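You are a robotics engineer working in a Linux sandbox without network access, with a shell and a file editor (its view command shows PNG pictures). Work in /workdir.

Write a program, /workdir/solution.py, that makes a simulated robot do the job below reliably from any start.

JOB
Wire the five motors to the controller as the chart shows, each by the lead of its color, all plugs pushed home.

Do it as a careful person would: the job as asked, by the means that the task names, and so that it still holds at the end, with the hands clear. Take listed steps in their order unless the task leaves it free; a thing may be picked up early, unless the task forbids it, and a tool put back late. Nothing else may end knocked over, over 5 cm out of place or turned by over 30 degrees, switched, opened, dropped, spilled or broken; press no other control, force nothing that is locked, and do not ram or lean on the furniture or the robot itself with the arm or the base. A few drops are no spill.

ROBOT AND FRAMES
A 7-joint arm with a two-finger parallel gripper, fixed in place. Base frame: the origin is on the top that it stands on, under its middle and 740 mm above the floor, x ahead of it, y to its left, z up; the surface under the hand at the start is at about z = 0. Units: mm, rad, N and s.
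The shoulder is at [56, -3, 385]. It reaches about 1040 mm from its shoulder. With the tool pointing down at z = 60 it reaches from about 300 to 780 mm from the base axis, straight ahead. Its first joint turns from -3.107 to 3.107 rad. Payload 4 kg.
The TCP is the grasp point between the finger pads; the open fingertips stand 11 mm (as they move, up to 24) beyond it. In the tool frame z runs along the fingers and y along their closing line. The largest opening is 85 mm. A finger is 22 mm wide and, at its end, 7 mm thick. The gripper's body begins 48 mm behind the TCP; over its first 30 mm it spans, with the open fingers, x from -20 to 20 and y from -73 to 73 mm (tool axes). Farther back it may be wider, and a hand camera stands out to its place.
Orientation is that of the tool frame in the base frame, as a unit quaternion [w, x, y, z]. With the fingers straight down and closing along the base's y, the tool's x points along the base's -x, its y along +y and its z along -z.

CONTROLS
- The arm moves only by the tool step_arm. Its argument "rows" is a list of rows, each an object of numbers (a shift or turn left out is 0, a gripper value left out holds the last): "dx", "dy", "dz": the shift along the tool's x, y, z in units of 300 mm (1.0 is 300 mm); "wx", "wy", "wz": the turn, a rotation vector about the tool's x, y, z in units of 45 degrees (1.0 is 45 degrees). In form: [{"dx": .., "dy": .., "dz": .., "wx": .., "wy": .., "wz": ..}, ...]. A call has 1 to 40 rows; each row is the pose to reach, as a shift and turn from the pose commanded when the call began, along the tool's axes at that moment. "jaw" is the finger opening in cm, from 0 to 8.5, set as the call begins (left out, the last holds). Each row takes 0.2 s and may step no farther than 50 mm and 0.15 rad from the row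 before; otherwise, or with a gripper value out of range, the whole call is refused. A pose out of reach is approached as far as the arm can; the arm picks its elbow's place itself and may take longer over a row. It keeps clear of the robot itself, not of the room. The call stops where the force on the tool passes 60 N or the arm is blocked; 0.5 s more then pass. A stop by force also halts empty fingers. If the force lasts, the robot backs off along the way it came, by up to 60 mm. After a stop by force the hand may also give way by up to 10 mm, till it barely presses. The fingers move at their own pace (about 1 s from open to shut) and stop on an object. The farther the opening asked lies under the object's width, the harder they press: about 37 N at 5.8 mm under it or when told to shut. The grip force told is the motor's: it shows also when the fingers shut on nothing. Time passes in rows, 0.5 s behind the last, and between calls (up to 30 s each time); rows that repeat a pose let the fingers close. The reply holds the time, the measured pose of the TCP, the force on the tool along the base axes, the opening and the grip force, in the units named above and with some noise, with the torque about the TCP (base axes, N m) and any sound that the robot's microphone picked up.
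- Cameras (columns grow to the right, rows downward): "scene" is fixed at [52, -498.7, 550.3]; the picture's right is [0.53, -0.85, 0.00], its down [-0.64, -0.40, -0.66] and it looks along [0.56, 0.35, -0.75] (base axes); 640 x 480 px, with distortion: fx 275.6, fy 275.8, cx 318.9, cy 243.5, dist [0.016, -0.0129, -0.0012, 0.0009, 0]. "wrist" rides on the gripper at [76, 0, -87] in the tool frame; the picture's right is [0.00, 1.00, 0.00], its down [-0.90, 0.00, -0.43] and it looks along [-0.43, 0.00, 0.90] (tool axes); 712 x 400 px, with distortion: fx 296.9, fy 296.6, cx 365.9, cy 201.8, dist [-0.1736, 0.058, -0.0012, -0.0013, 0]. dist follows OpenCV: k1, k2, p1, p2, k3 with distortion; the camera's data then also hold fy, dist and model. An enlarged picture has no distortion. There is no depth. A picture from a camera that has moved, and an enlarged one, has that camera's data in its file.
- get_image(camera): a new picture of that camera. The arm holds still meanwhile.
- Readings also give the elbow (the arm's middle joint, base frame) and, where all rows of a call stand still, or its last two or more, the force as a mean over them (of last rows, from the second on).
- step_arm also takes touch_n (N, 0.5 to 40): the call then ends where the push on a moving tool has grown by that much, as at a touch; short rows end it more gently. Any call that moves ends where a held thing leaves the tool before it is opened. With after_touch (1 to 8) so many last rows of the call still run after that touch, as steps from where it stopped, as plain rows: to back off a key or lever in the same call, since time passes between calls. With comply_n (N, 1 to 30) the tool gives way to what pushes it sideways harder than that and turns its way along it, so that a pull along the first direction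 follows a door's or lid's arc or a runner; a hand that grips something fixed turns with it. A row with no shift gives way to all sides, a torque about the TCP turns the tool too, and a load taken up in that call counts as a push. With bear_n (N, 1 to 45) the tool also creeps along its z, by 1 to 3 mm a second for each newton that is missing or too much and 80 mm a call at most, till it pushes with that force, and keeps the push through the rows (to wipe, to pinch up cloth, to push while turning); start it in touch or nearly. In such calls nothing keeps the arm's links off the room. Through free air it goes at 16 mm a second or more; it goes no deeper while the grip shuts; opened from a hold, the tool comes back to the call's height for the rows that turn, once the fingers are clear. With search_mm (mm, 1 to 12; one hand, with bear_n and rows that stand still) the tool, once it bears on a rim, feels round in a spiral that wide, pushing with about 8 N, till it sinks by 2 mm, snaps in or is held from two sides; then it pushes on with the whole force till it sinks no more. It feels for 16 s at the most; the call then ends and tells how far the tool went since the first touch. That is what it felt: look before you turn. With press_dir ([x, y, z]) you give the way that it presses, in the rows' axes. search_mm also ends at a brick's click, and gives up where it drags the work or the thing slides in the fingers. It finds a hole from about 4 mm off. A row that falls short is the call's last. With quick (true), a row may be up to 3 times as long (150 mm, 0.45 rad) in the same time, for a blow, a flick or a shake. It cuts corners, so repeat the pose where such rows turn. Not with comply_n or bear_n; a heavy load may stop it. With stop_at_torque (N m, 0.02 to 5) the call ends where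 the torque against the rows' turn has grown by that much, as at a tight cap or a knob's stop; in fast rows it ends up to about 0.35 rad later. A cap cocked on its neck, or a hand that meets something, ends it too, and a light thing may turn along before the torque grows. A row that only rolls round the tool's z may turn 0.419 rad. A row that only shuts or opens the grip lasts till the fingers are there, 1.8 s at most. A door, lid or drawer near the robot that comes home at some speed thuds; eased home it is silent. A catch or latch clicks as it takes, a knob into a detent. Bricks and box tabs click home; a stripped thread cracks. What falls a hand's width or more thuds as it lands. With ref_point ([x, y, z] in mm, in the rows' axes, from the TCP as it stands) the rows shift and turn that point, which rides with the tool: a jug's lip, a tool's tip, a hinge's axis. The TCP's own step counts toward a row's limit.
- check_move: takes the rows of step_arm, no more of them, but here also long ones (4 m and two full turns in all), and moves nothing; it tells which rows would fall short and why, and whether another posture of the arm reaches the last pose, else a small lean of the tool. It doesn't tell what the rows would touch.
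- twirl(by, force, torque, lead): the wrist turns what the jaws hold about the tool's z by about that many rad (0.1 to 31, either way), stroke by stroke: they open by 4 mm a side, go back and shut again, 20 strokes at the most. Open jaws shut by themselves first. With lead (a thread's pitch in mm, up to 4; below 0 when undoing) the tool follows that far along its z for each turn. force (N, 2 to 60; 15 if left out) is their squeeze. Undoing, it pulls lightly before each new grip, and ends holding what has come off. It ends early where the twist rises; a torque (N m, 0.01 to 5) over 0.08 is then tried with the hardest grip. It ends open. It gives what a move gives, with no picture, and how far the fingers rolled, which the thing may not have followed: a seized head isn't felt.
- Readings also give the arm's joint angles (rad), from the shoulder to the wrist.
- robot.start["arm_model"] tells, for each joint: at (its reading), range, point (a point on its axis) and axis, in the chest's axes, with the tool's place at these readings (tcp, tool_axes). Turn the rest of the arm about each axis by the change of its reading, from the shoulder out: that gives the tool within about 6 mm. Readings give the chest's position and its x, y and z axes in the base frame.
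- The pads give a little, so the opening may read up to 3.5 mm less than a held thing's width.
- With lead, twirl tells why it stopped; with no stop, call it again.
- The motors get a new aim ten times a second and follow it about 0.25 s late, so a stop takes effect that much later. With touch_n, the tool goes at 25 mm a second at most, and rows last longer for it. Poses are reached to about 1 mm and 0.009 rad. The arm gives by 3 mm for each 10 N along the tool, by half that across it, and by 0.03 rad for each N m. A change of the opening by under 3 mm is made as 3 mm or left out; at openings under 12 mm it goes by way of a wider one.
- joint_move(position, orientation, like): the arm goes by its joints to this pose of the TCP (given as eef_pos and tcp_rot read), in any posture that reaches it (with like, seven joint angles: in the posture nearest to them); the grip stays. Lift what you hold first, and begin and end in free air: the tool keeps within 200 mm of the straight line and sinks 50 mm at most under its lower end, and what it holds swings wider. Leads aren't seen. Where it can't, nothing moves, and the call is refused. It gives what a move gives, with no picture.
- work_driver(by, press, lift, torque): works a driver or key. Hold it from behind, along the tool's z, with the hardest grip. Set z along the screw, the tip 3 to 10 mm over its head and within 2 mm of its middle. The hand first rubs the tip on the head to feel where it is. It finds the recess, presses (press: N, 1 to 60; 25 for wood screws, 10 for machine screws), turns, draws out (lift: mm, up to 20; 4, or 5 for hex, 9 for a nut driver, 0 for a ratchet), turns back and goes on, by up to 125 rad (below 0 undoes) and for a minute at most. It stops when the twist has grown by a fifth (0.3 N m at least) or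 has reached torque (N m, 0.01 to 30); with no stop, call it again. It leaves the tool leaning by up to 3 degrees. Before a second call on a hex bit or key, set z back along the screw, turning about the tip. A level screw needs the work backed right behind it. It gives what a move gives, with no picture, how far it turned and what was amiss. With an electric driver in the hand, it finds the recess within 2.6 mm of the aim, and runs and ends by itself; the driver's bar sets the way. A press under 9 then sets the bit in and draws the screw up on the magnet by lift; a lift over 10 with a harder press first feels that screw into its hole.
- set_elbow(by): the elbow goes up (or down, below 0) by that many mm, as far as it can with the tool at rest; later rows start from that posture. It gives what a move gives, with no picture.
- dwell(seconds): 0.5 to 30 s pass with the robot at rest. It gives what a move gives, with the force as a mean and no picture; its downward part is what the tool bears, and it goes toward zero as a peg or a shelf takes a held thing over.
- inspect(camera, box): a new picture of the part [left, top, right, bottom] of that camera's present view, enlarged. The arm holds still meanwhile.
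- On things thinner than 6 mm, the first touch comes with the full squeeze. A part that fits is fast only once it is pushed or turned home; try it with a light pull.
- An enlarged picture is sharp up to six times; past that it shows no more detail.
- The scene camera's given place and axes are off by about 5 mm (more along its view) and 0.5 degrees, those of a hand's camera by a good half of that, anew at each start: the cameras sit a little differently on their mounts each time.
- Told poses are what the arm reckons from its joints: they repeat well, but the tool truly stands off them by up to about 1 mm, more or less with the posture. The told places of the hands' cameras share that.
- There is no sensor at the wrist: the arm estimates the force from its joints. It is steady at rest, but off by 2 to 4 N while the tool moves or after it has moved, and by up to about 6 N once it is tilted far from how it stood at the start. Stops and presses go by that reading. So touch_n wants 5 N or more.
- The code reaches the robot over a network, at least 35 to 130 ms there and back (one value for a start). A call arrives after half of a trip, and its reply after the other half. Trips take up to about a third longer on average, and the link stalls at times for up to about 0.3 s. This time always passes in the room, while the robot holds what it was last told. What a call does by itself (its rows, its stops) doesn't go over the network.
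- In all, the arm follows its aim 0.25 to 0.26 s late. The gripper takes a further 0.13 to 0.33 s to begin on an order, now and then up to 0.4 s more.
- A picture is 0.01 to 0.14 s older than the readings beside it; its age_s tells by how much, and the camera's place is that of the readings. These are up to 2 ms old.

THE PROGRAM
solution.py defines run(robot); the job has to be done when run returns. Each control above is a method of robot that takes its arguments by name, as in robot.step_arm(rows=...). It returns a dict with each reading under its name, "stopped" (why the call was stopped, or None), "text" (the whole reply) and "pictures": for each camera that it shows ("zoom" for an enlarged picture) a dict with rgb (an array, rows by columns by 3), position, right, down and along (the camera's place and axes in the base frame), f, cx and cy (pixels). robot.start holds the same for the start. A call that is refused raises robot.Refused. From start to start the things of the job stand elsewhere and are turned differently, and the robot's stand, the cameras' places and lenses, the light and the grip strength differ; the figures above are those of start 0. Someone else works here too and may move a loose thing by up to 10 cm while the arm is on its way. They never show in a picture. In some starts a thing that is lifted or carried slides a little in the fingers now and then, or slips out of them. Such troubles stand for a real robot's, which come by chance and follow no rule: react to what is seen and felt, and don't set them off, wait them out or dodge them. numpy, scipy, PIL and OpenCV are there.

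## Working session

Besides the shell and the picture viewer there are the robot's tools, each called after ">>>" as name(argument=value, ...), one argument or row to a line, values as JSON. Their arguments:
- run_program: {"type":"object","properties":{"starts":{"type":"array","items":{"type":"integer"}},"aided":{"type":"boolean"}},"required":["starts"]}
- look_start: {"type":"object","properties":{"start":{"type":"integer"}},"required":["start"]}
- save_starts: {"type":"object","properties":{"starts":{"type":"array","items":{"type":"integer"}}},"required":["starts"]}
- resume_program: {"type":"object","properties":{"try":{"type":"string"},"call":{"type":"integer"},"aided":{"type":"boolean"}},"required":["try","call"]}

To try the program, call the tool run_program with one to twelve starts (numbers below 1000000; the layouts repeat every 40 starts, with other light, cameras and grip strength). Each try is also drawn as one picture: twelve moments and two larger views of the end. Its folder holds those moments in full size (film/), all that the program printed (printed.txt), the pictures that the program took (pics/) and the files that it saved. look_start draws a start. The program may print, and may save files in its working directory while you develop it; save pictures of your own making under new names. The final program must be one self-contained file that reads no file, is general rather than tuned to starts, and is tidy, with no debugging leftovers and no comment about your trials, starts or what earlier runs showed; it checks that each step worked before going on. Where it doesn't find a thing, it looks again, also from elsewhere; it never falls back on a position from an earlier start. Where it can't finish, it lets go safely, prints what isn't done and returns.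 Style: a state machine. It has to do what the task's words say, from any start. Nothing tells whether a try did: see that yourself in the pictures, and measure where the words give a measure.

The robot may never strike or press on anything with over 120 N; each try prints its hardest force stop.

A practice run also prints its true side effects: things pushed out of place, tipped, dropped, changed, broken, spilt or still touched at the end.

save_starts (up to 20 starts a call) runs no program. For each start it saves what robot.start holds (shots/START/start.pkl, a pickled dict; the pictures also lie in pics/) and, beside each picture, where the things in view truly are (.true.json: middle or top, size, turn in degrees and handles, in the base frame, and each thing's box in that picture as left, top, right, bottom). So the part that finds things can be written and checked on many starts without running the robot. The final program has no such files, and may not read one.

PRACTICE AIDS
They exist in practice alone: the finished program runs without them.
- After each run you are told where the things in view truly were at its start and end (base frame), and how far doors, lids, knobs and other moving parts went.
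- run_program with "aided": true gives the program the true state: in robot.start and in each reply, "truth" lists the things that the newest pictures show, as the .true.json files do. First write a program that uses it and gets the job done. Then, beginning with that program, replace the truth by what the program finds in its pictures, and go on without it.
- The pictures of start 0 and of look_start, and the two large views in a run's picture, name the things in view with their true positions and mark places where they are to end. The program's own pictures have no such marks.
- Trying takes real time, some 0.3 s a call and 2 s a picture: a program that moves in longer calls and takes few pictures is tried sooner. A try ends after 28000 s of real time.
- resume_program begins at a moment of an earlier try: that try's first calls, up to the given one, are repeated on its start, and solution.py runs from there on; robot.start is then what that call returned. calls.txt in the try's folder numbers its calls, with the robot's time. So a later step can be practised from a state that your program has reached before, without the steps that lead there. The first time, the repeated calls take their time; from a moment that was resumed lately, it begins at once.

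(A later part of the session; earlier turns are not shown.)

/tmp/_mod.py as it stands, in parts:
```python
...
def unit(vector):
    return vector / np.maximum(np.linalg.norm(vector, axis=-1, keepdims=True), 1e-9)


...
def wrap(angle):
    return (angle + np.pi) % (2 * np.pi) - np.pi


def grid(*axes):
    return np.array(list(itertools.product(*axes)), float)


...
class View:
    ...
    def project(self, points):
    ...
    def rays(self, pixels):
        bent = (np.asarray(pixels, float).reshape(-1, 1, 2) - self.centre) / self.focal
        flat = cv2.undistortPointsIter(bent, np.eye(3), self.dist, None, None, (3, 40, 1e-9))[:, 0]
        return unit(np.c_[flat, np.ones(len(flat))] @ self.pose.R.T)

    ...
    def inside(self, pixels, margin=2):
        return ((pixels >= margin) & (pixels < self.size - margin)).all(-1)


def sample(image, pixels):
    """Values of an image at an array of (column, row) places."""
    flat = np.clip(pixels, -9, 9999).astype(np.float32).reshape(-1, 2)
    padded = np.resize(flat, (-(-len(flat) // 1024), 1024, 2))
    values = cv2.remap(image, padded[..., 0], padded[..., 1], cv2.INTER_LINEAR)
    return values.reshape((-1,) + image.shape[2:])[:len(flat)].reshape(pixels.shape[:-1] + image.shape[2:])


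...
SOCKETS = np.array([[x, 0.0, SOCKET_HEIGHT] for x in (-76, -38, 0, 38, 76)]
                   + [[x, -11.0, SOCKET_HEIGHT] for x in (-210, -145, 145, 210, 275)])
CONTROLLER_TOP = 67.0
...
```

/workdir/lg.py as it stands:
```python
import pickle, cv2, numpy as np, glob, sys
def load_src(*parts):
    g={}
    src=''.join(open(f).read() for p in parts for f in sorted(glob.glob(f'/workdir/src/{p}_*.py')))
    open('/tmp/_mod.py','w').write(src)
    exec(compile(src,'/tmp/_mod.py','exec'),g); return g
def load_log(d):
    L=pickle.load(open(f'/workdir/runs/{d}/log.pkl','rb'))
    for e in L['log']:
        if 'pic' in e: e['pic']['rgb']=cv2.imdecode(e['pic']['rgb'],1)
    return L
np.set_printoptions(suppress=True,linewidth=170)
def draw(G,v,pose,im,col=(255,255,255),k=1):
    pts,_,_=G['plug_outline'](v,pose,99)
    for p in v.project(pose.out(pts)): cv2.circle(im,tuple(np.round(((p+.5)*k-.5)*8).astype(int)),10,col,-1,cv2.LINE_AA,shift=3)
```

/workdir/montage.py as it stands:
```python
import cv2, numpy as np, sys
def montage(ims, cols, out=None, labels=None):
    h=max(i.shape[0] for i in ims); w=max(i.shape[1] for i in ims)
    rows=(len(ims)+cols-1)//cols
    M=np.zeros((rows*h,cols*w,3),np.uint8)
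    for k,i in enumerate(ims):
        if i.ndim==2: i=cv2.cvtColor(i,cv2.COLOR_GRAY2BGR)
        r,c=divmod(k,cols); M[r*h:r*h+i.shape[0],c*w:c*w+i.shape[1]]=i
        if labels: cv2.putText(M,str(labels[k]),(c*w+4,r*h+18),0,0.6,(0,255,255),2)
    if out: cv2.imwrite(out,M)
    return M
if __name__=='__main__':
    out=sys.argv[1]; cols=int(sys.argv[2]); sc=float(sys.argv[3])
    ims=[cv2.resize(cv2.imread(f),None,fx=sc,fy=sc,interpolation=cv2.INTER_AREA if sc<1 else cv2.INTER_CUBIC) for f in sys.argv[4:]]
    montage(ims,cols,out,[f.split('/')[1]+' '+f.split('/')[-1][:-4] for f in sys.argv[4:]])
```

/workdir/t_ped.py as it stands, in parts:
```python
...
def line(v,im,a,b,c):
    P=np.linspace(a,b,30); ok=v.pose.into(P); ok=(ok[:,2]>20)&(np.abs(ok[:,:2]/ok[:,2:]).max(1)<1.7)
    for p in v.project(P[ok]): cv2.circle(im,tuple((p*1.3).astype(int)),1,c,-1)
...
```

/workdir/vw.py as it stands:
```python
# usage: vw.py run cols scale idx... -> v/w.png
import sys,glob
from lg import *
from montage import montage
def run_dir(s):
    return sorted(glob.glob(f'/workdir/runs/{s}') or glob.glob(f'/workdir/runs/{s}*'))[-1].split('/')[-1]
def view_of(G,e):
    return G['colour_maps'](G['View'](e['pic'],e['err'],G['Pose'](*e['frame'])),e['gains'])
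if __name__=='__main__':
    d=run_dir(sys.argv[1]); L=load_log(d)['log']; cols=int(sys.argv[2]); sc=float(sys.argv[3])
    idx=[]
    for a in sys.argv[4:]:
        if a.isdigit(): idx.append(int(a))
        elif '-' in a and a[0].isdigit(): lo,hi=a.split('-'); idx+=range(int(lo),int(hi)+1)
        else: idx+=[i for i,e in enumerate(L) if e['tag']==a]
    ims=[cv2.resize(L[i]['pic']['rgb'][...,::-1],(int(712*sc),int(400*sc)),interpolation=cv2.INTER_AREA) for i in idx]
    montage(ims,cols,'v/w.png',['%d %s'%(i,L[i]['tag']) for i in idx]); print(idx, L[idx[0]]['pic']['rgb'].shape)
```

View /workdir/v/w.png

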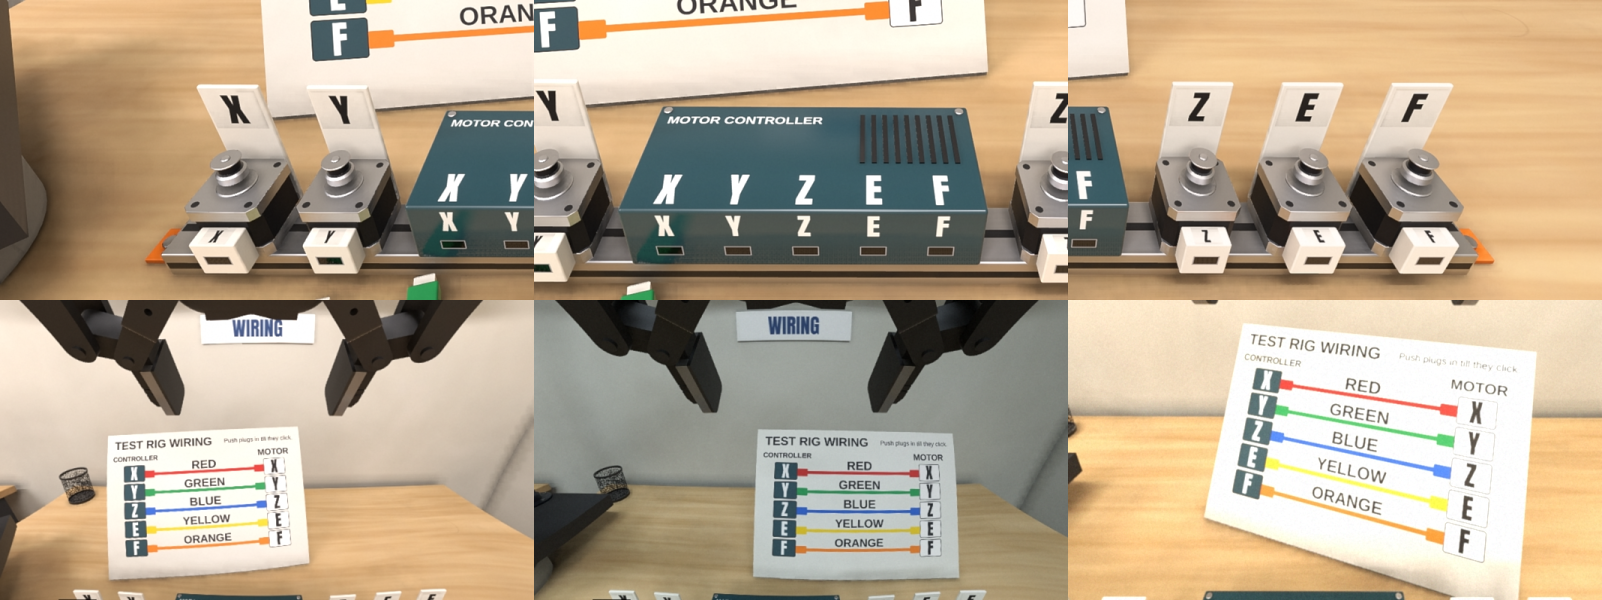

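```bash
cd /workdir && cat > src/c_text.py <<'E'


# ---------------------------------------------------------------- the chart

BAR_HUES = {"red": 2, "orange": 28, "yellow": 52, "green": 135, "blue": 222}
# a patch around a letter, as rows of (rightward, upward) from -1 to 1
LETTER_PATCH = np.stack(np.meshgrid(np.linspace(-1, 1, 64), np.linspace(1, -1, 64)), -1)


def letter(view, pixels, dark):
    """The shape of the letter in the middle of a patch, scaled to a fixed size, or None."""
    grey = sample(view.maps["balanced"][..., 0], pixels) * (-1 if dark else 1)
    ink = grey > np.percentile(grey[16:-16, 16:-16], [4, 96]).mean()
    count, labels, boxes, _ = cv2.connectedComponentsWithStats(ink.astype(np.uint8))
    weights = np.bincount(labels[16:-16, 16:-16].ravel(), minlength=count)
    weights[0] = 0
    left, top, width, height, _ = boxes[weights.argmax()]
    if not (view.inside(pixels).all() and 20 < height < 60 and 8 < width < 56):
        return None
    shape = np.float32(labels == weights.argmax())[top:top + height, left:left + width]
    shape = cv2.GaussianBlur(cv2.resize(shape, (14, 22), interpolation=cv2.INTER_AREA), (0, 0), 1)
    return unit((shape - shape.mean()).ravel())


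def socket_letter(views, socket):
    """The letter on top of the controller behind a socket, or on the card behind a motor."""
    x, on_motor = SOCKETS[socket, 0], socket >= 5
    middle, upward = ([x, 44, 106], [0, 0, 17]) if on_motor else ([x, 13, CONTROLLER_TOP], [0, 17, 0])
    view = min(views, key=lambda view: np.linalg.norm(view.project(middle) - view.size / 2))
    return letter(view, view.project(middle + LETTER_PATCH @ np.array([[17, 0, 0], upward])), dark=on_motor)


def chart_bars(view):
    """The long, thin coloured lines on pale ground as (their left and right ends, their hue), from the top down."""
    image = view.maps["balanced"]
    low, high = image.min(2), image.max(2)
    paper = cv2.morphologyEx(low, cv2.MORPH_CLOSE, np.ones((25, 25)))
    lines = np.minimum(paper - low, high - low) > 0.22 * paper
    _, labels, boxes, _ = cv2.connectedComponentsWithStats(lines.astype(np.uint8))
    bars = []
    for label in 1 + np.flatnonzero(boxes[1:, cv2.CC_STAT_WIDTH] > 90):
        pixels = np.argwhere(labels == label)[:, ::-1]
        middle = pixels.mean(0)
        _, spread, (way, _) = np.linalg.svd(pixels - middle, full_matrices=False)
        if spread[1] < 0.06 * spread[0]:
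            ends = middle + np.outer(np.percentile((pixels - middle) @ way, [0.5, 99.5]), way)
            hue = cv2.cvtColor(np.median(image[labels == label], axis=0)[None, None], cv2.COLOR_RGB2HSV)[0, 0, 0]
            bars.append((ends[np.argsort(view.rays(ends)[:, 0])], hue))
    return sorted(bars, key=lambda bar: -view.rays(bar[0])[:, 2].sum())


def matching(shapes, labels):
    """For each shape the label that it is most like, or None unless that pairs them all off."""
    if any(shape is None for shape in shapes + labels):
        return None
    likeness = np.array(shapes) @ np.array(labels).T
    order = linear_sum_assignment(-likeness)[1]
    paired = likeness[range(len(shapes)), order]
    return order if paired.min() > 0.6 and (likeness.max(1) - paired).max() < 0.03 else None


def read_wiring(view, letters):
    """For each lead's colour its (controller socket, motor socket), or None if the chart can't be read."""
    # chart coordinates: 0 to 1 along the bars, and one unit from row to row
    corners = grid(range(0, -5, -1), [0, 1])[:, ::-1].astype(np.float32)
    for bars in itertools.combinations(chart_bars(view)[:9], 5):
        ends = np.concatenate([bar[0] for bar in bars])
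        warp = cv2.findHomography(corners, ends)[0]
        if warp is None or np.abs(cv2.perspectiveTransform(corners[None], warp)[0] - ends).max() > 4:
            continue
        orders = []
        for x, dark, labels in ((-0.08, False, letters[:5]), (1.08, True, letters[5:])):
            patches = [cv2.perspectiveTransform(LETTER_PATCH * [0.07, 0.46] + [x, 0.04 - row], warp) for row in range(5)]
            orders.append(matching([letter(view, patch, dark) for patch in patches], labels))
        apart = np.abs(wrap(np.radians(np.subtract.outer(list(BAR_HUES.values()), [bar[1] for bar in bars]))))
        rows = linear_sum_assignment(apart ** 2)[1]
        if all(order is not None for order in orders) and apart[range(5), rows].max() < 0.45:
            return {colour: (int(orders[0][row]), 5 + int(orders[1][row])) for colour, row in zip(BAR_HUES, rows)}
    return None
E
cat > t_ch.py <<'E'
from vw import *
import glob,os
G=load_src('a','b','c','d'); np.set_printoptions(precision=2)
rec=[]; lt=G['letter']; mt=G['matching']; stat=[]
def letter(view,px,dark):
    r=lt(view,px,dark); rec.append(G['sample'](view.rgb,px)[...,::-1].copy())
    if r is None: cv2.line(rec[-1],(0,0),(63,63),(0,0,255),1)
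    return r
def matching(a,b):
    if not any(x is None for x in a+b):
        M=np.array(a)@np.array(b).T; stat.append('%.2f/%.2f'%(np.diag(M).min(),(np.diag(M)-(M-9*np.eye(5)).max(1)).min()))
    return mt(a,b)
G['letter']=letter; G['matching']=matching; rows=[]
for d in sorted(sum((glob.glob('runs/%s*'%a) for a in sys.argv[1:]),[])):
    L=load_log(d[5:])['log']; rec.clear(); stat.clear()
    k=[i for i,e in enumerate(L) if e['tag'] in('labels','chart','read_chart')]
    vs=[view_of(G,L[i]) for i in k[:3]]; letters=[G['socket_letter'](vs,s) for s in range(10)]
    v=view_of(G,L[k[-1]]); w=G['read_wiring'](v,letters)
    print(d[5:],len(k),'OK' if w=={'red':(0,5),'green':(1,6),'blue':(2,7),'yellow':(3,8),'orange':(4,9)} else w,[int(b[1]) for b in G['chart_bars'](v)],stat)
    rows.append(np.hstack((rec+[np.zeros((64,64,3),np.uint8)]*20)[:20]))
cv2.imwrite('v/w.png',np.vstack(rows))
E
python t_ch.py 020
```

```text
020_start1 5 OK [37, 4, 132, 219, 48, 25, 34] ['0.98/0.30', '0.97/0.28']
020_start12 5 OK [3, 134, 219, 44, 22, 33] ['0.96/0.26', '0.95/0.25']
020_start18 5 OK [35, 3, 134, 219, 47, 25] ['0.92/0.26', '0.97/0.27']
020_start24 5 OK [4, 127, 224, 51, 28] ['0.89/0.23', '0.98/0.24']
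020_start3 5 OK [3, 133, 221, 45, 22] ['0.97/0.29', '0.91/0.19']
020_start8 5 OK [4, 131, 222, 43, 21, 31] ['0.94/0.27', '0.96/0.23']
```

View /workdir/v/w.png

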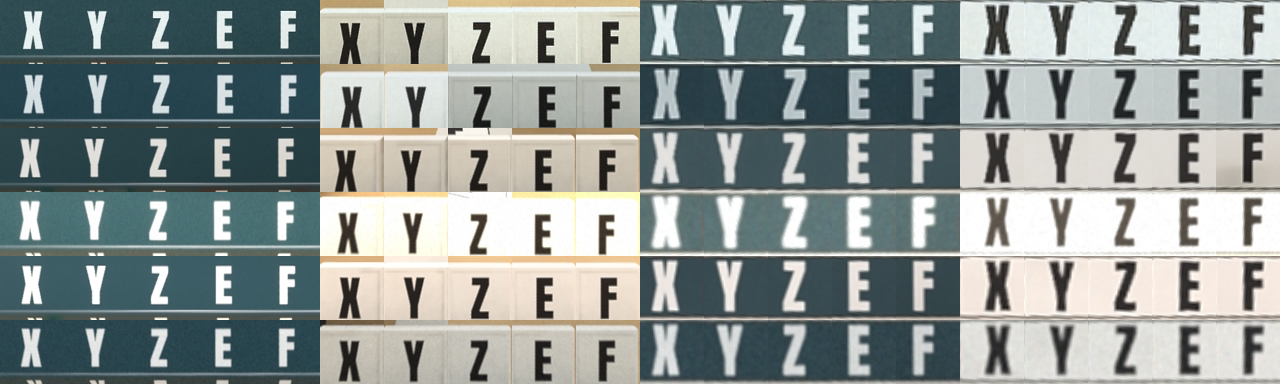

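```bash
cd /workdir && ls && wc -l src/* dev_job.py && cat build.sh && cat src/h_job.py
```

```text
ba0.py
base.py
build.sh
cam.py
chk.py
colstat.py
dev_common.py
dev_job.py
lg.py
mkx.py
montage.py
old
pics
pushes.py
rigfind.py
rigs.pkl
runs
shots
showlog.py
solution.py
src
start0
t_3d.py
t_ch.py
t_cl.py
t_col.py
t_dims.py
t_edge.py
t_h2.py
t_held.py
t_lay.py
t_model.py
t_p.py
t_ped.py
t_plug.py
t_plug2.py
t_rig.py
t_seat.py
t_st.py
t_top.py
t_u.py
t_x.py
tb.py
tr.py
v
vv.py
vw.py
x1.py
x2.py
x3.py
x4.py
x5.py
x6.py
x7.py
x8.py
  139 src/a_geom.py
   42 src/b_colour.py
  137 src/c_rig.py
   79 src/c_text.py
  236 src/d_plug.py
  176 src/e_arm.py
  116 src/f_bench.py
  348 src/g_plan.py
  373 src/h_job.py
   73 dev_job.py
 1719 total
cd /workdir; if [ "$1" = final ]; then cat src/[a-z]_*.py > solution.py; python chk.py -u; else cat src/[a-z]_*.py dev_job.py > solution.py; python chk.py; fi


# ---------------------------------------------------------------- the job

MOST_GRASPS = 30
# how far a plug may seem to stand out, by whether it was heard to snap in
LARGEST_GAP = {True: 4.0, False: 2.5}
PULL_LIMIT = 12.0
# the openings at which the fingers hold each part
HOLDING = {"body": (16.5, 22.5), "boot": (5.0, 9.0), "cord": (1.0, 6.0)}
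SQUARELY_HELD = 18.6
# forces in N, and turns about the socket's mouth that free a nose which has caught
PRESSES = [(10, (0, 0, 0)), (20, (0, 0, 0)), (28, (0, 0, 0)), (28, (0, -0.07, 0)), (28, (0, 0.07, 0)),
           (28, (0.07, 0, 0)), (34, (0, 0, 0))]
FIRM_PRESSES = PRESSES[:3] + [(36, (0, 0, 0)), (36, (0, -0.07, 0)), (36, (0, 0.07, 0)), (44, (0, 0, 0))]
PUSH_OFFSETS = [UP * z for z in (0, 1.2, -1.2)]
SURVEY_VARIANTS = [(0, 330, 80), (-80, 280, 110), (80, 280, 40), (0, 420, 100)]


class Job:
    """The state machine: each state is a method that returns the next one."""

    def __init__(self, robot):
        self.robot = robot
        self.arm = Arm(robot)
        self.rig = None
        self.wiring = {}
        self.seated = {}
        self.planner = Planner(self.arm, self.wiring, self.seated)
        self.bench = self.plan = self.grip = self.socket = self.mouth = None
        self.grasps = self.vain_surveys = self.held_opening = self.pushes = 0
        self.tries = Counter()
        self.presses = Counter()
        self.gaps = {}
        self.snapped = set()

    def run(self):
        state = self.find_rig
        while state:
            state = state()

    # ---- helpers

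    def go(self, goal, **options):
        """Travel to a pose over everything in the way; False if the tool didn't get there."""
        for _ in range(2):
            if not self.arm.move(*self.planner.route(goal), rest=1, **options) and "touch_n" in options:
                return False
            if self.arm.is_at(goal):
                return True
        return False

    def look_at(self, target, height, behind, zoom=None):
        for pose in self.planner.viewpoints(target, height, behind):
            self.go(pose)
        return self.arm.look(target, zoom) if zoom else self.arm.look()

    def withdraw(self, opening):
        """Let go, and draw the fingers back along themselves."""
        self.arm.grip(opening + 1)
        clear = self.arm.pose @ Pose([0, 0, -25], np.eye(3))
        self.arm.move(clear, clear.shifted(35 * UP), pace=15)

    def failed(self):
        self.planner.failures.append((self.plan.part, self.plan.handle.p))

    def is_holding(self):
        """Whether the opening fits the part; to move a lead, the cord next to it will do as well."""
        low, high = HOLDING[self.plan.part]
        return (HOLDING["cord"][0] if self.socket is None else low) < self.arm.opening < high

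    def stands_out(self, socket):
        return self.gaps.get(socket, 0) > LARGEST_GAP[socket in self.snapped]

    def seat_tool(self, mouth):
        return seat_pose(mouth) @ self.grip.inverse()

    def grip_is_good(self, view):
        """Whether the plug alone is in the fingers and can go in as it is held; its body is measured anew."""
        arm, plan = self.arm, self.plan
        pose = arm.pose @ self.grip
        if not self.is_holding():
            return False
        if plan.part == "boot":
            strip = view.project(pose.out(grid(range(-8, 9), [-1.5, 0, 1.5], [BODY_HALF[2]])))
            return (sample(view.maps[plan.plug.colour], strip).mean() > 0.6
                    and arm.opening > max(6.8, self.held_opening - 0.7))
        pose, found = held_plug(view, plan.plug.colour, pose, HELD if plan.plug.lies_flat else HELD_ASKEW)
        if found < 0.6 or arm.opening > SQUARELY_HELD or crossed_share(view, plan.plug.colour, pose) > 0.08:
            return False
        self.grip = arm.pose.inverse() @ pose
        return self.planner.allows_plugging(self.grip, self.socket, plan.opening, -3)

    # ---- getting to know the place

    def find_rig(self):
        arm = self.arm
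        guesses = [guess for picture in self.robot.start["pictures"].values()
                   for guess in find_rig(colour_maps(View(picture), np.ones(3)))]
        here = arm.pose
        arm.move(here.shifted(UP * max(0, 340 - here.p[2])))
        lookouts = [Pose(rig.out([30, -50, 340]), hand_axes(heading_of(rig.R[:, 1])))
                    for score, rig in sorted(guesses, key=lambda guess: -guess[0])[:1] if score > SURE_RIG]
        bearing = arm.bearing(arm.pose)
        for swing in (0, 0.7, -0.7, 1.4, -1.4, 2.1, -2.1):
            way = bearing * (1 - min(1, abs(swing))) + swing
            lookouts += [Pose(arm.shoulder * [1, 1, 0] + 430 * level(way) + 400 * UP, hand_axes(way + np.pi + side))
                         for side in (-1.2, 1.2)]
        for lookout in lookouts:
            arm.move(lookout, rest=1)
            view = arm.look()
            for score, self.rig in find_rig(view)[:1]:
                if score > SURE_RIG and self.calibrated():
                    return self.read_chart
        print("Not done: the controller and the motors were not found.")
        return None

    def calibrated(self):
        """Look at the sockets from several sides, and work in the rig's frame if they are where it has them."""
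        arm = self.arm

        def at(x, y, z, swing=0.0):
            return Pose(self.rig.out([x, y, z]), hand_axes(heading_of(self.rig.R[:, 1]) + swing))

        arm.move(at(30, -70, max(340, arm.pose.p[2])), at(30, -40, 250), rest=1)
        view = arm.look()
        score, self.rig = (find_rig(view) + [(0, None)])[0]
        if score > SURE_RIG:
            arm.gains = white_balance(view, self.rig.out(BENCH_PATCH))
            views = []
            for swing, distance, z in ((0, 110, 150), (-0.6, 75, 80), (0, 60, 75), (0.6, 75, 80)):
                arm.move(at(distance * np.sin(swing), -distance * np.cos(swing), z, swing), rest=2)
                views.append(arm.look(self.rig.out(SOCKETS[2]), 2.5))
            rig, error, agreeing = calibrate(views, self.rig)
            if agreeing >= 9:
                arm.frame, arm.camera_error = rig, error
                return True
        arm.move(arm.pose.shifted(UP * (400 - arm.pose.p[2])))
        return False

    def read_chart(self):
        self.wiring.update({colour: (row, 5 + row) for row, colour in enumerate(("red", "green", "blue", "yellow", "orange"))})
        self.arm.grip(OPENINGS["body"])
        return self.survey

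    # ---- choosing

    def survey(self):
        """Look over the bench; after a look in vain, from other places."""
        if "pop" in self.arm.heard:
            self.arm.heard.discard("pop")
            self.gaps.clear()
            self.snapped.clear()
            return self.check_all
        if len(self.seated) == len(SOCKETS):
            return self.check_all
        shift, height, behind = SURVEY_VARIANTS[self.vain_surveys]
        spots = [np.array([x + shift, -135, 0]) for x in (-200, 40, 280)]
        views = []
        for spot in spots if self.arm.pose.p[0] < 40 else spots[::-1]:
            views.append(self.look_at(spot, height, behind))
            if len(views) == 2 and self.arm.is_contorted() and self.go(Pose([40, -200, 400], hand_axes(np.pi / 2))):
                self.arm.straighten()
        wanted = {colour: len(self.planner.free_sockets(colour)) for colour in self.wiring}
        self.bench = Bench(views, {colour: count for colour, count in wanted.items() if count}, self.seated)
        return self.choose

    def choose(self):
        if self.grasps >= MOST_GRASPS:
            return self.leave
        self.plan = self.planner.choose(self.bench)
        if self.plan is None:
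            self.vain_surveys += 1
            return self.survey if self.vain_surveys < len(SURVEY_VARIANTS) else self.leave
        return self.grasp if self.plan.plug.seen_close else self.look_closely

    def look_closely(self):
        """See from three sides how the chosen plug lies now, and what is next to it."""
        old, views = self.plan.plug, []
        centre = old.plan_view.out([-15, 0, 0])
        for pose in self.planner.viewpoints(centre, 185, 32, CLOSE_LOOK_SWINGS):
            if self.go(pose):
                views.append(self.arm.look(centre, 1.7))
        if len(views) < 3:
            old.seen_close = True
            return self.choose
        found, pose = resting_plug(views, old.colour, old.pose.p)
        if found < 0.5:
            self.grasps += 1
            self.planner.failures.append(("look", old.pose.p))
            return self.survey
        if pose.p[2] < 7 and pose.R[2, 2] > 0.998:
            pose = flat_pose(*pose.p[:2], heading_of(pose.R[:, 0]), BODY_HALF[2])
        self.bench.plugs[self.bench.plugs.index(old)] = Plug(old.colour, pose, cord_points(views, centre), True)
        return self.choose

    # ---- handling

    def grasp(self):
        arm, plan = self.arm, self.plan
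        self.grasps += 1
        self.vain_surveys = self.pushes = self.held_opening = 0
        self.socket = plan.socket
        self.gaps.clear()
        tool, down = plan.tool, plan.tool.R[:, 2]
        planned = tip_height(tool, plan.opening)
        if not self.go(tool.shifted(-HOVER * down)):
            self.failed()
            return self.survey
        arm.grip(plan.opening)
        arm.move(tool.shifted(-30 * down), pace=15, rest=1)
        touched = not arm.move(tool.shifted(4 * (planned < 0.5) * down), pace=3, rest=1, touch_n=6)
        height = tip_height(arm.pose, plan.opening)
        if height > max(planned + 2, plan.handle.p[2] - 1):
            self.failed()
            self.withdraw(plan.opening)
            return self.survey
        handle = plan.handle.shifted(UP * height * (touched and height < 2))
        if plan.part == "boot" and plan.socket is not None:
            # bring the fingers' edges up against the plug's back, which then takes the push
            arm.move(arm.pose.shifted(0.5 * UP + 5 * handle.R[:, 0]), pace=2, rest=1)
            handle = handle.shifted(2.5 * handle.R[:, 0])
        elif touched and height > 2:
            arm.move(arm.pose.shifted(UP))
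        arm.grip(0)
        self.held_opening = arm.opening
        grip = arm.pose.inverse() @ handle
        self.grip = between_pads(grip) if plan.part == "body" else Pose(grip.p * [1, 0, 1], grip.R)
        if not self.is_holding():
            self.failed()
            self.withdraw(max(plan.opening, arm.opening + 5))
            return self.survey
        return self.lift

    def lift(self):
        """Raise the plug, drawing it back from under a cord that lies on it, and see how it is held."""
        arm, plan = self.arm, self.plan
        clear = arm.pose @ Pose([0, 0, -15], np.eye(3))
        drawn = clear.shifted(-30 * plan.plug.plan_view.R[:, 0] * (plan.plug.covered > 3) + 20 * UP)
        if not self.planner.allows(drawn, 0, plan.opening):
            drawn = clear
        lifted = arm.move(clear, Pose(np.r_[drawn.p[:2], clear.p[2] + 45], drawn.R), pace=5, rest=1, touch_n=PULL_LIMIT)
        if lifted and plan.socket is not None and self.grip_is_good(arm.look((arm.pose @ self.grip).p, 3.4)):
            return self.carry
        self.failed()
        return self.lay_down

    def carry(self):
        """Bring the plug to a place before its socket, if need be with the whole lead hanging from it."""
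        arm, plan = self.arm, self.plan
        seat = self.seat_tool(SOCKETS[self.socket])
        above = seat.shifted(-(STANDOFF + 5) * AHEAD + 45 * UP)
        if plan.laying:
            clear = np.minimum(arm.pose.p, [np.inf, -100, np.inf])
            aloft = self.planner.aloft(clear, HANGING_HEIGHT, arm.split(arm.pose)[0]) or plan.laying[:1]
            arrived = (arm.move(aloft[0], pace=25, touch_n=PULL_LIMIT) and arm.move(plan.laying[0], pace=16, rest=1)
                       and arm.move(*plan.laying[1:], above, pace=20))
        else:
            arrived = self.go(above, pace=25)
        if arrived:
            return self.line_up
        self.failed()
        return self.lay_down

    def line_up(self):
        """Find the plug and the socket's mouth in one picture, from where the nose shows against the bench."""
        arm, self.mouth = self.arm, SOCKETS[self.socket]
        standoff = self.seat_tool(self.mouth).shifted(-STANDOFF * AHEAD)
        arrived = arm.move(standoff, pace=12, rest=2) and arm.is_at(standoff)
        view = arm.look(self.mouth - 46 * AHEAD, 2.7)
        if not (arrived and self.grip_is_good(view)):
            self.failed()
            return self.lay_down
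        pixel = find_socket(view, BASE, self.mouth, 3)
        if pixel is not None:
            ray = view.rays(pixel)[0]
            self.mouth = view.pose.p + ray * (ray @ (self.mouth - view.pose.p))
        return self.push

    def push(self):
        arm, plan, socket = self.arm, self.plan, self.socket
        mouth = self.mouth + PUSH_OFFSETS[self.tries[socket] // (1 + (plan.part == "boot")) % len(PUSH_OFFSETS)]
        seat = self.seat_tool(mouth)
        self.tries[socket] += 1
        self.pushes += 1
        arm.move(seat.shifted(-16 * AHEAD), seat.shifted(-13 * AHEAD), pace=8, rest=2)
        if arm.press(seat, AHEAD, mouth, PRESSES):
            self.snapped.add(socket)
        elif self.is_holding():
            # a plug that seems nearly in is only tried with a light pull
            pull = 8 if (seat.p - arm.pose.p) @ AHEAD < 5 else 30
            if arm.move(seat.shifted(-18 * AHEAD), pace=3, touch_n=pull) and self.is_holding():
                if plan.part == "body" and self.pushes < len(PUSH_OFFSETS):
                    return self.line_up
                arm.move(seat.shifted(-STANDOFF * AHEAD), pace=12)
                self.planner.misses[socket, plan.part] += 1
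                return self.lay_down
        self.seated[socket] = plan.plug.colour
        self.withdraw(plan.opening)
        return self.survey if socket in self.snapped else self.check_seat

    def lay_down(self):
        arm, plan = self.arm, self.plan
        if arm.opening > 1:
            place = self.planner.resting_place(plan, self.grip, self.bench) or plan.tool
            ahead = (place @ self.grip).R[:, 0] * min(plan.length, 45)
            if self.go(place.shifted(50 * UP + ahead), pace=25, touch_n=PULL_LIMIT):
                arm.move(place.shifted(15 * UP), pace=10)
            else:
                place = Pose(np.r_[arm.pose.p[:2], place.p[2]], arm.pose.R)
            arm.move(place.shifted(0.5 * UP), pace=3, touch_n=6)
        self.withdraw(plan.opening + 9)
        return self.survey

    # ---- making sure

    def check_seat(self):
        """Look whether a plug is in its socket, and how far it stands out."""
        socket = self.socket
        seat = seat_pose(SOCKETS[socket])
        for behind in (65, 30):
            gap = seated_plug(self.look_at(seat.p, 175, behind, 3.0), self.seated[socket], seat)
            if gap is not None:
                break
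        else:
            del self.seated[socket]
            self.snapped.discard(socket)
            self.gaps.pop(socket, None)
            return self.check_all
        self.gaps[socket] = gap
        return self.press_home if self.stands_out(socket) and self.presses[socket] < 2 else self.check_all

    def press_home(self):
        """Push on the back of a plug that is part way in, with the fingers astride its boot."""
        arm, socket, opening = self.arm, self.socket, OPENINGS["boot"]
        self.presses[socket] += 1
        seat, gap = seat_pose(SOCKETS[socket]), self.gaps[socket]
        tools = (grasp_pose(seat, hand_axes(0, 0, roll), opening, -BODY_HALF[0], 7) for roll in BOOT_ROLLS)
        for tool in filter(lambda tool: arm.can_reach(tool, 8), tools):
            behind = tool.shifted(-(gap + 4) * AHEAD)
            self.go(behind.shifted(-45 * tool.R[:, 2]))
            arm.grip(opening)
            if arm.move(behind, pace=4, touch_n=8):
                arm.grip(9)
                if arm.press(tool, AHEAD, SOCKETS[socket], FIRM_PRESSES):
                    self.snapped.add(socket)
                arm.move(arm.pose.shifted(-2 * AHEAD))
            self.withdraw(opening)
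            break
        return self.check_seat

    def check_all(self):
        """Look at the plugs that haven't been seen in their sockets since the last one was handled."""
        unchecked = [socket for socket in self.seated if socket not in self.gaps]
        if unchecked:
            self.socket = min(unchecked, key=lambda socket: abs(SOCKETS[socket, 0] - self.arm.pose.p[0]))
            return self.check_seat
        return self.leave if len(self.seated) == len(SOCKETS) and "pop" not in self.arm.heard else self.survey

    def leave(self):
        for pose in self.planner.viewpoints(np.array([30.0, -135, 0]), 380, 60):
            self.go(pose)
        for colour, sockets in self.wiring.items():
            for socket, end in zip(sockets, ("controller", "motor")):
                if socket not in self.seated:
                    print(f"Not done: the {colour} lead is not plugged into the {end}.")
                elif self.stands_out(socket):
                    print(f"Not done: the {colour} plug is not home in the {end}.")
        return None


def run(robot):
    Job(robot).run()
```

```bash
cd /workdir && cat src/c_text.py && cat x8.py && cat t_ch.py
```

```text
# ---------------------------------------------------------------- the chart

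BAR_HUES = {"red": 2, "orange": 28, "yellow": 52, "green": 135, "blue": 222}
# a patch around a letter, as rows of (rightward, upward) from -1 to 1
LETTER_PATCH = np.stack(np.meshgrid(np.linspace(-1, 1, 64), np.linspace(1, -1, 64)), -1)


def letter(view, pixels, dark):
    """The shape of the letter in the middle of a patch, scaled to a fixed size, or None."""
    grey = sample(view.maps["balanced"][..., 0], pixels) * (-1 if dark else 1)
    ink = grey > np.percentile(grey[16:-16, 16:-16], [4, 96]).mean()
    count, labels, boxes, _ = cv2.connectedComponentsWithStats(ink.astype(np.uint8))
    weights = np.bincount(labels[16:-16, 16:-16].ravel(), minlength=count)
    weights[0] = 0
    left, top, width, height, _ = boxes[weights.argmax()]
    if not (view.inside(pixels).all() and 20 < height < 60 and 8 < width < 56):
        return None
    shape = np.float32(labels == weights.argmax())[top:top + height, left:left + width]
    shape = cv2.GaussianBlur(cv2.resize(shape, (14, 22), interpolation=cv2.INTER_AREA), (0, 0), 1)
    return unit((shape - shape.mean()).ravel())


def socket_letter(views, socket):
    """The letter on top of the controller behind a socket, or on the card behind a motor."""
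    x, on_motor = SOCKETS[socket, 0], socket >= 5
    middle, upward = ([x, 44, 106], [0, 0, 17]) if on_motor else ([x, 13, CONTROLLER_TOP], [0, 17, 0])
    view = min(views, key=lambda view: np.linalg.norm(view.project(middle) - view.size / 2))
    return letter(view, view.project(middle + LETTER_PATCH @ np.array([[17, 0, 0], upward])), dark=on_motor)


def chart_bars(view):
    """The long, thin coloured lines on pale ground as (their left and right ends, their hue), from the top down."""
    image = view.maps["balanced"]
    low, high = image.min(2), image.max(2)
    paper = cv2.morphologyEx(low, cv2.MORPH_CLOSE, np.ones((25, 25)))
    lines = np.minimum(paper - low, high - low) > 0.22 * paper
    _, labels, boxes, _ = cv2.connectedComponentsWithStats(lines.astype(np.uint8))
    bars = []
    for label in 1 + np.flatnonzero(boxes[1:, cv2.CC_STAT_WIDTH] > 90):
        pixels = np.argwhere(labels == label)[:, ::-1]
        middle = pixels.mean(0)
        _, spread, (way, _) = np.linalg.svd(pixels - middle, full_matrices=False)
        if spread[1] < 0.06 * spread[0]:
            ends = middle + np.outer(np.percentile((pixels - middle) @ way, [0.5, 99.5]), way)
            hue = cv2.cvtColor(np.median(image[labels == label], axis=0)[None, None], cv2.COLOR_RGB2HSV)[0, 0, 0]
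            bars.append((ends[np.argsort(view.rays(ends)[:, 0])], hue))
    return sorted(bars, key=lambda bar: -view.rays(bar[0])[:, 2].sum())


def matching(shapes, labels):
    """For each shape the label that it is most like, or None unless that pairs them all off."""
    if any(shape is None for shape in shapes + labels):
        return None
    likeness = np.array(shapes) @ np.array(labels).T
    order = linear_sum_assignment(-likeness)[1]
    paired = likeness[range(len(shapes)), order]
    return order if paired.min() > 0.6 and (likeness.max(1) - paired).max() < 0.03 else None


def read_wiring(view, letters):
    """For each lead's colour its (controller socket, motor socket), or None if the chart can't be read."""
    # chart coordinates: 0 to 1 along the bars, and one unit from row to row
    corners = grid(range(0, -5, -1), [0, 1])[:, ::-1].astype(np.float32)
    for bars in itertools.combinations(chart_bars(view)[:9], 5):
        ends = np.concatenate([bar[0] for bar in bars])
        warp = cv2.findHomography(corners, ends)[0]
        if warp is None or np.abs(cv2.perspectiveTransform(corners[None], warp)[0] - ends).max() > 4:
            continue
        orders = []
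        for x, dark, labels in ((-0.08, False, letters[:5]), (1.08, True, letters[5:])):
            patches = [cv2.perspectiveTransform(LETTER_PATCH * [0.07, 0.46] + [x, 0.04 - row], warp) for row in range(5)]
            orders.append(matching([letter(view, patch, dark) for patch in patches], labels))
        apart = np.abs(wrap(np.radians(np.subtract.outer(list(BAR_HUES.values()), [bar[1] for bar in bars]))))
        rows = linear_sum_assignment(apart ** 2)[1]
        if all(order is not None for order in orders) and apart[range(5), rows].max() < 0.45:
            return {colour: (int(orders[0][row]), 5 + int(orders[1][row])) for colour, row in zip(BAR_HUES, rows)}
    return None
def run(robot):
    rec=Rec(robot); job=Job(rec); rec.job=job; arm=job.arm; P('x'); rec.tag='rig'
    if not job.find_rig(): return print('no rig')
    def view_from(eye,target,lean):
        axes=hand_axes(np.pi/2,lean)
        for pose in job.planner.tilted(Pose(eye-axes@arm.mount.p,axes),np.array(target,float)): job.go(pose)
    rec.tag='labels'; view_from([30,-215,330],[30,30,90],0.6)
    for x in (-178,0,210): arm.look(np.array([x,30,90.]),3.0)
    rec.tag='chart'; view_from([30,-130,400],[30,220,130],0.75)
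    arm.look(); arm.look(np.array([30,220,130.]),1.6)
    print(V(arm.pose.p),V(arm.shoulder)); pickle.dump(dict(log=LOG),open('log.pkl','wb'))
from vw import *
import glob,os
G=load_src('a','b','c','d'); np.set_printoptions(precision=2)
rec=[]; lt=G['letter']; mt=G['matching']; stat=[]
def letter(view,px,dark):
    r=lt(view,px,dark); rec.append(G['sample'](view.rgb,px)[...,::-1].copy())
    if r is None: cv2.line(rec[-1],(0,0),(63,63),(0,0,255),1)
    return r
def matching(a,b):
    if not any(x is None for x in a+b):
        M=np.array(a)@np.array(b).T; stat.append('%.2f/%.2f'%(np.diag(M).min(),(np.diag(M)-(M-9*np.eye(5)).max(1)).min()))
    return mt(a,b)
G['letter']=letter; G['matching']=matching; rows=[]
for d in sorted(sum((glob.glob('runs/%s*'%a) for a in sys.argv[1:]),[])):
    L=load_log(d[5:])['log']; rec.clear(); stat.clear()
    k=[i for i,e in enumerate(L) if e['tag'] in('labels','chart','read_chart')]
    vs=[view_of(G,L[i]) for i in k[:3]]; letters=[G['socket_letter'](vs,s) for s in range(10)]
    v=view_of(G,L[k[-1]]); w=G['read_wiring'](v,letters)
    print(d[5:],len(k),'OK' if w=={'red':(0,5),'green':(1,6),'blue':(2,7),'yellow':(3,8),'orange':(4,9)} else w,[int(b[1]) for b in G['chart_bars'](v)],stat)
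    rows.append(np.hstack((rec+[np.zeros((64,64,3),np.uint8)]*20)[:20]))
cv2.imwrite('v/w.png',np.vstack(rows))
```

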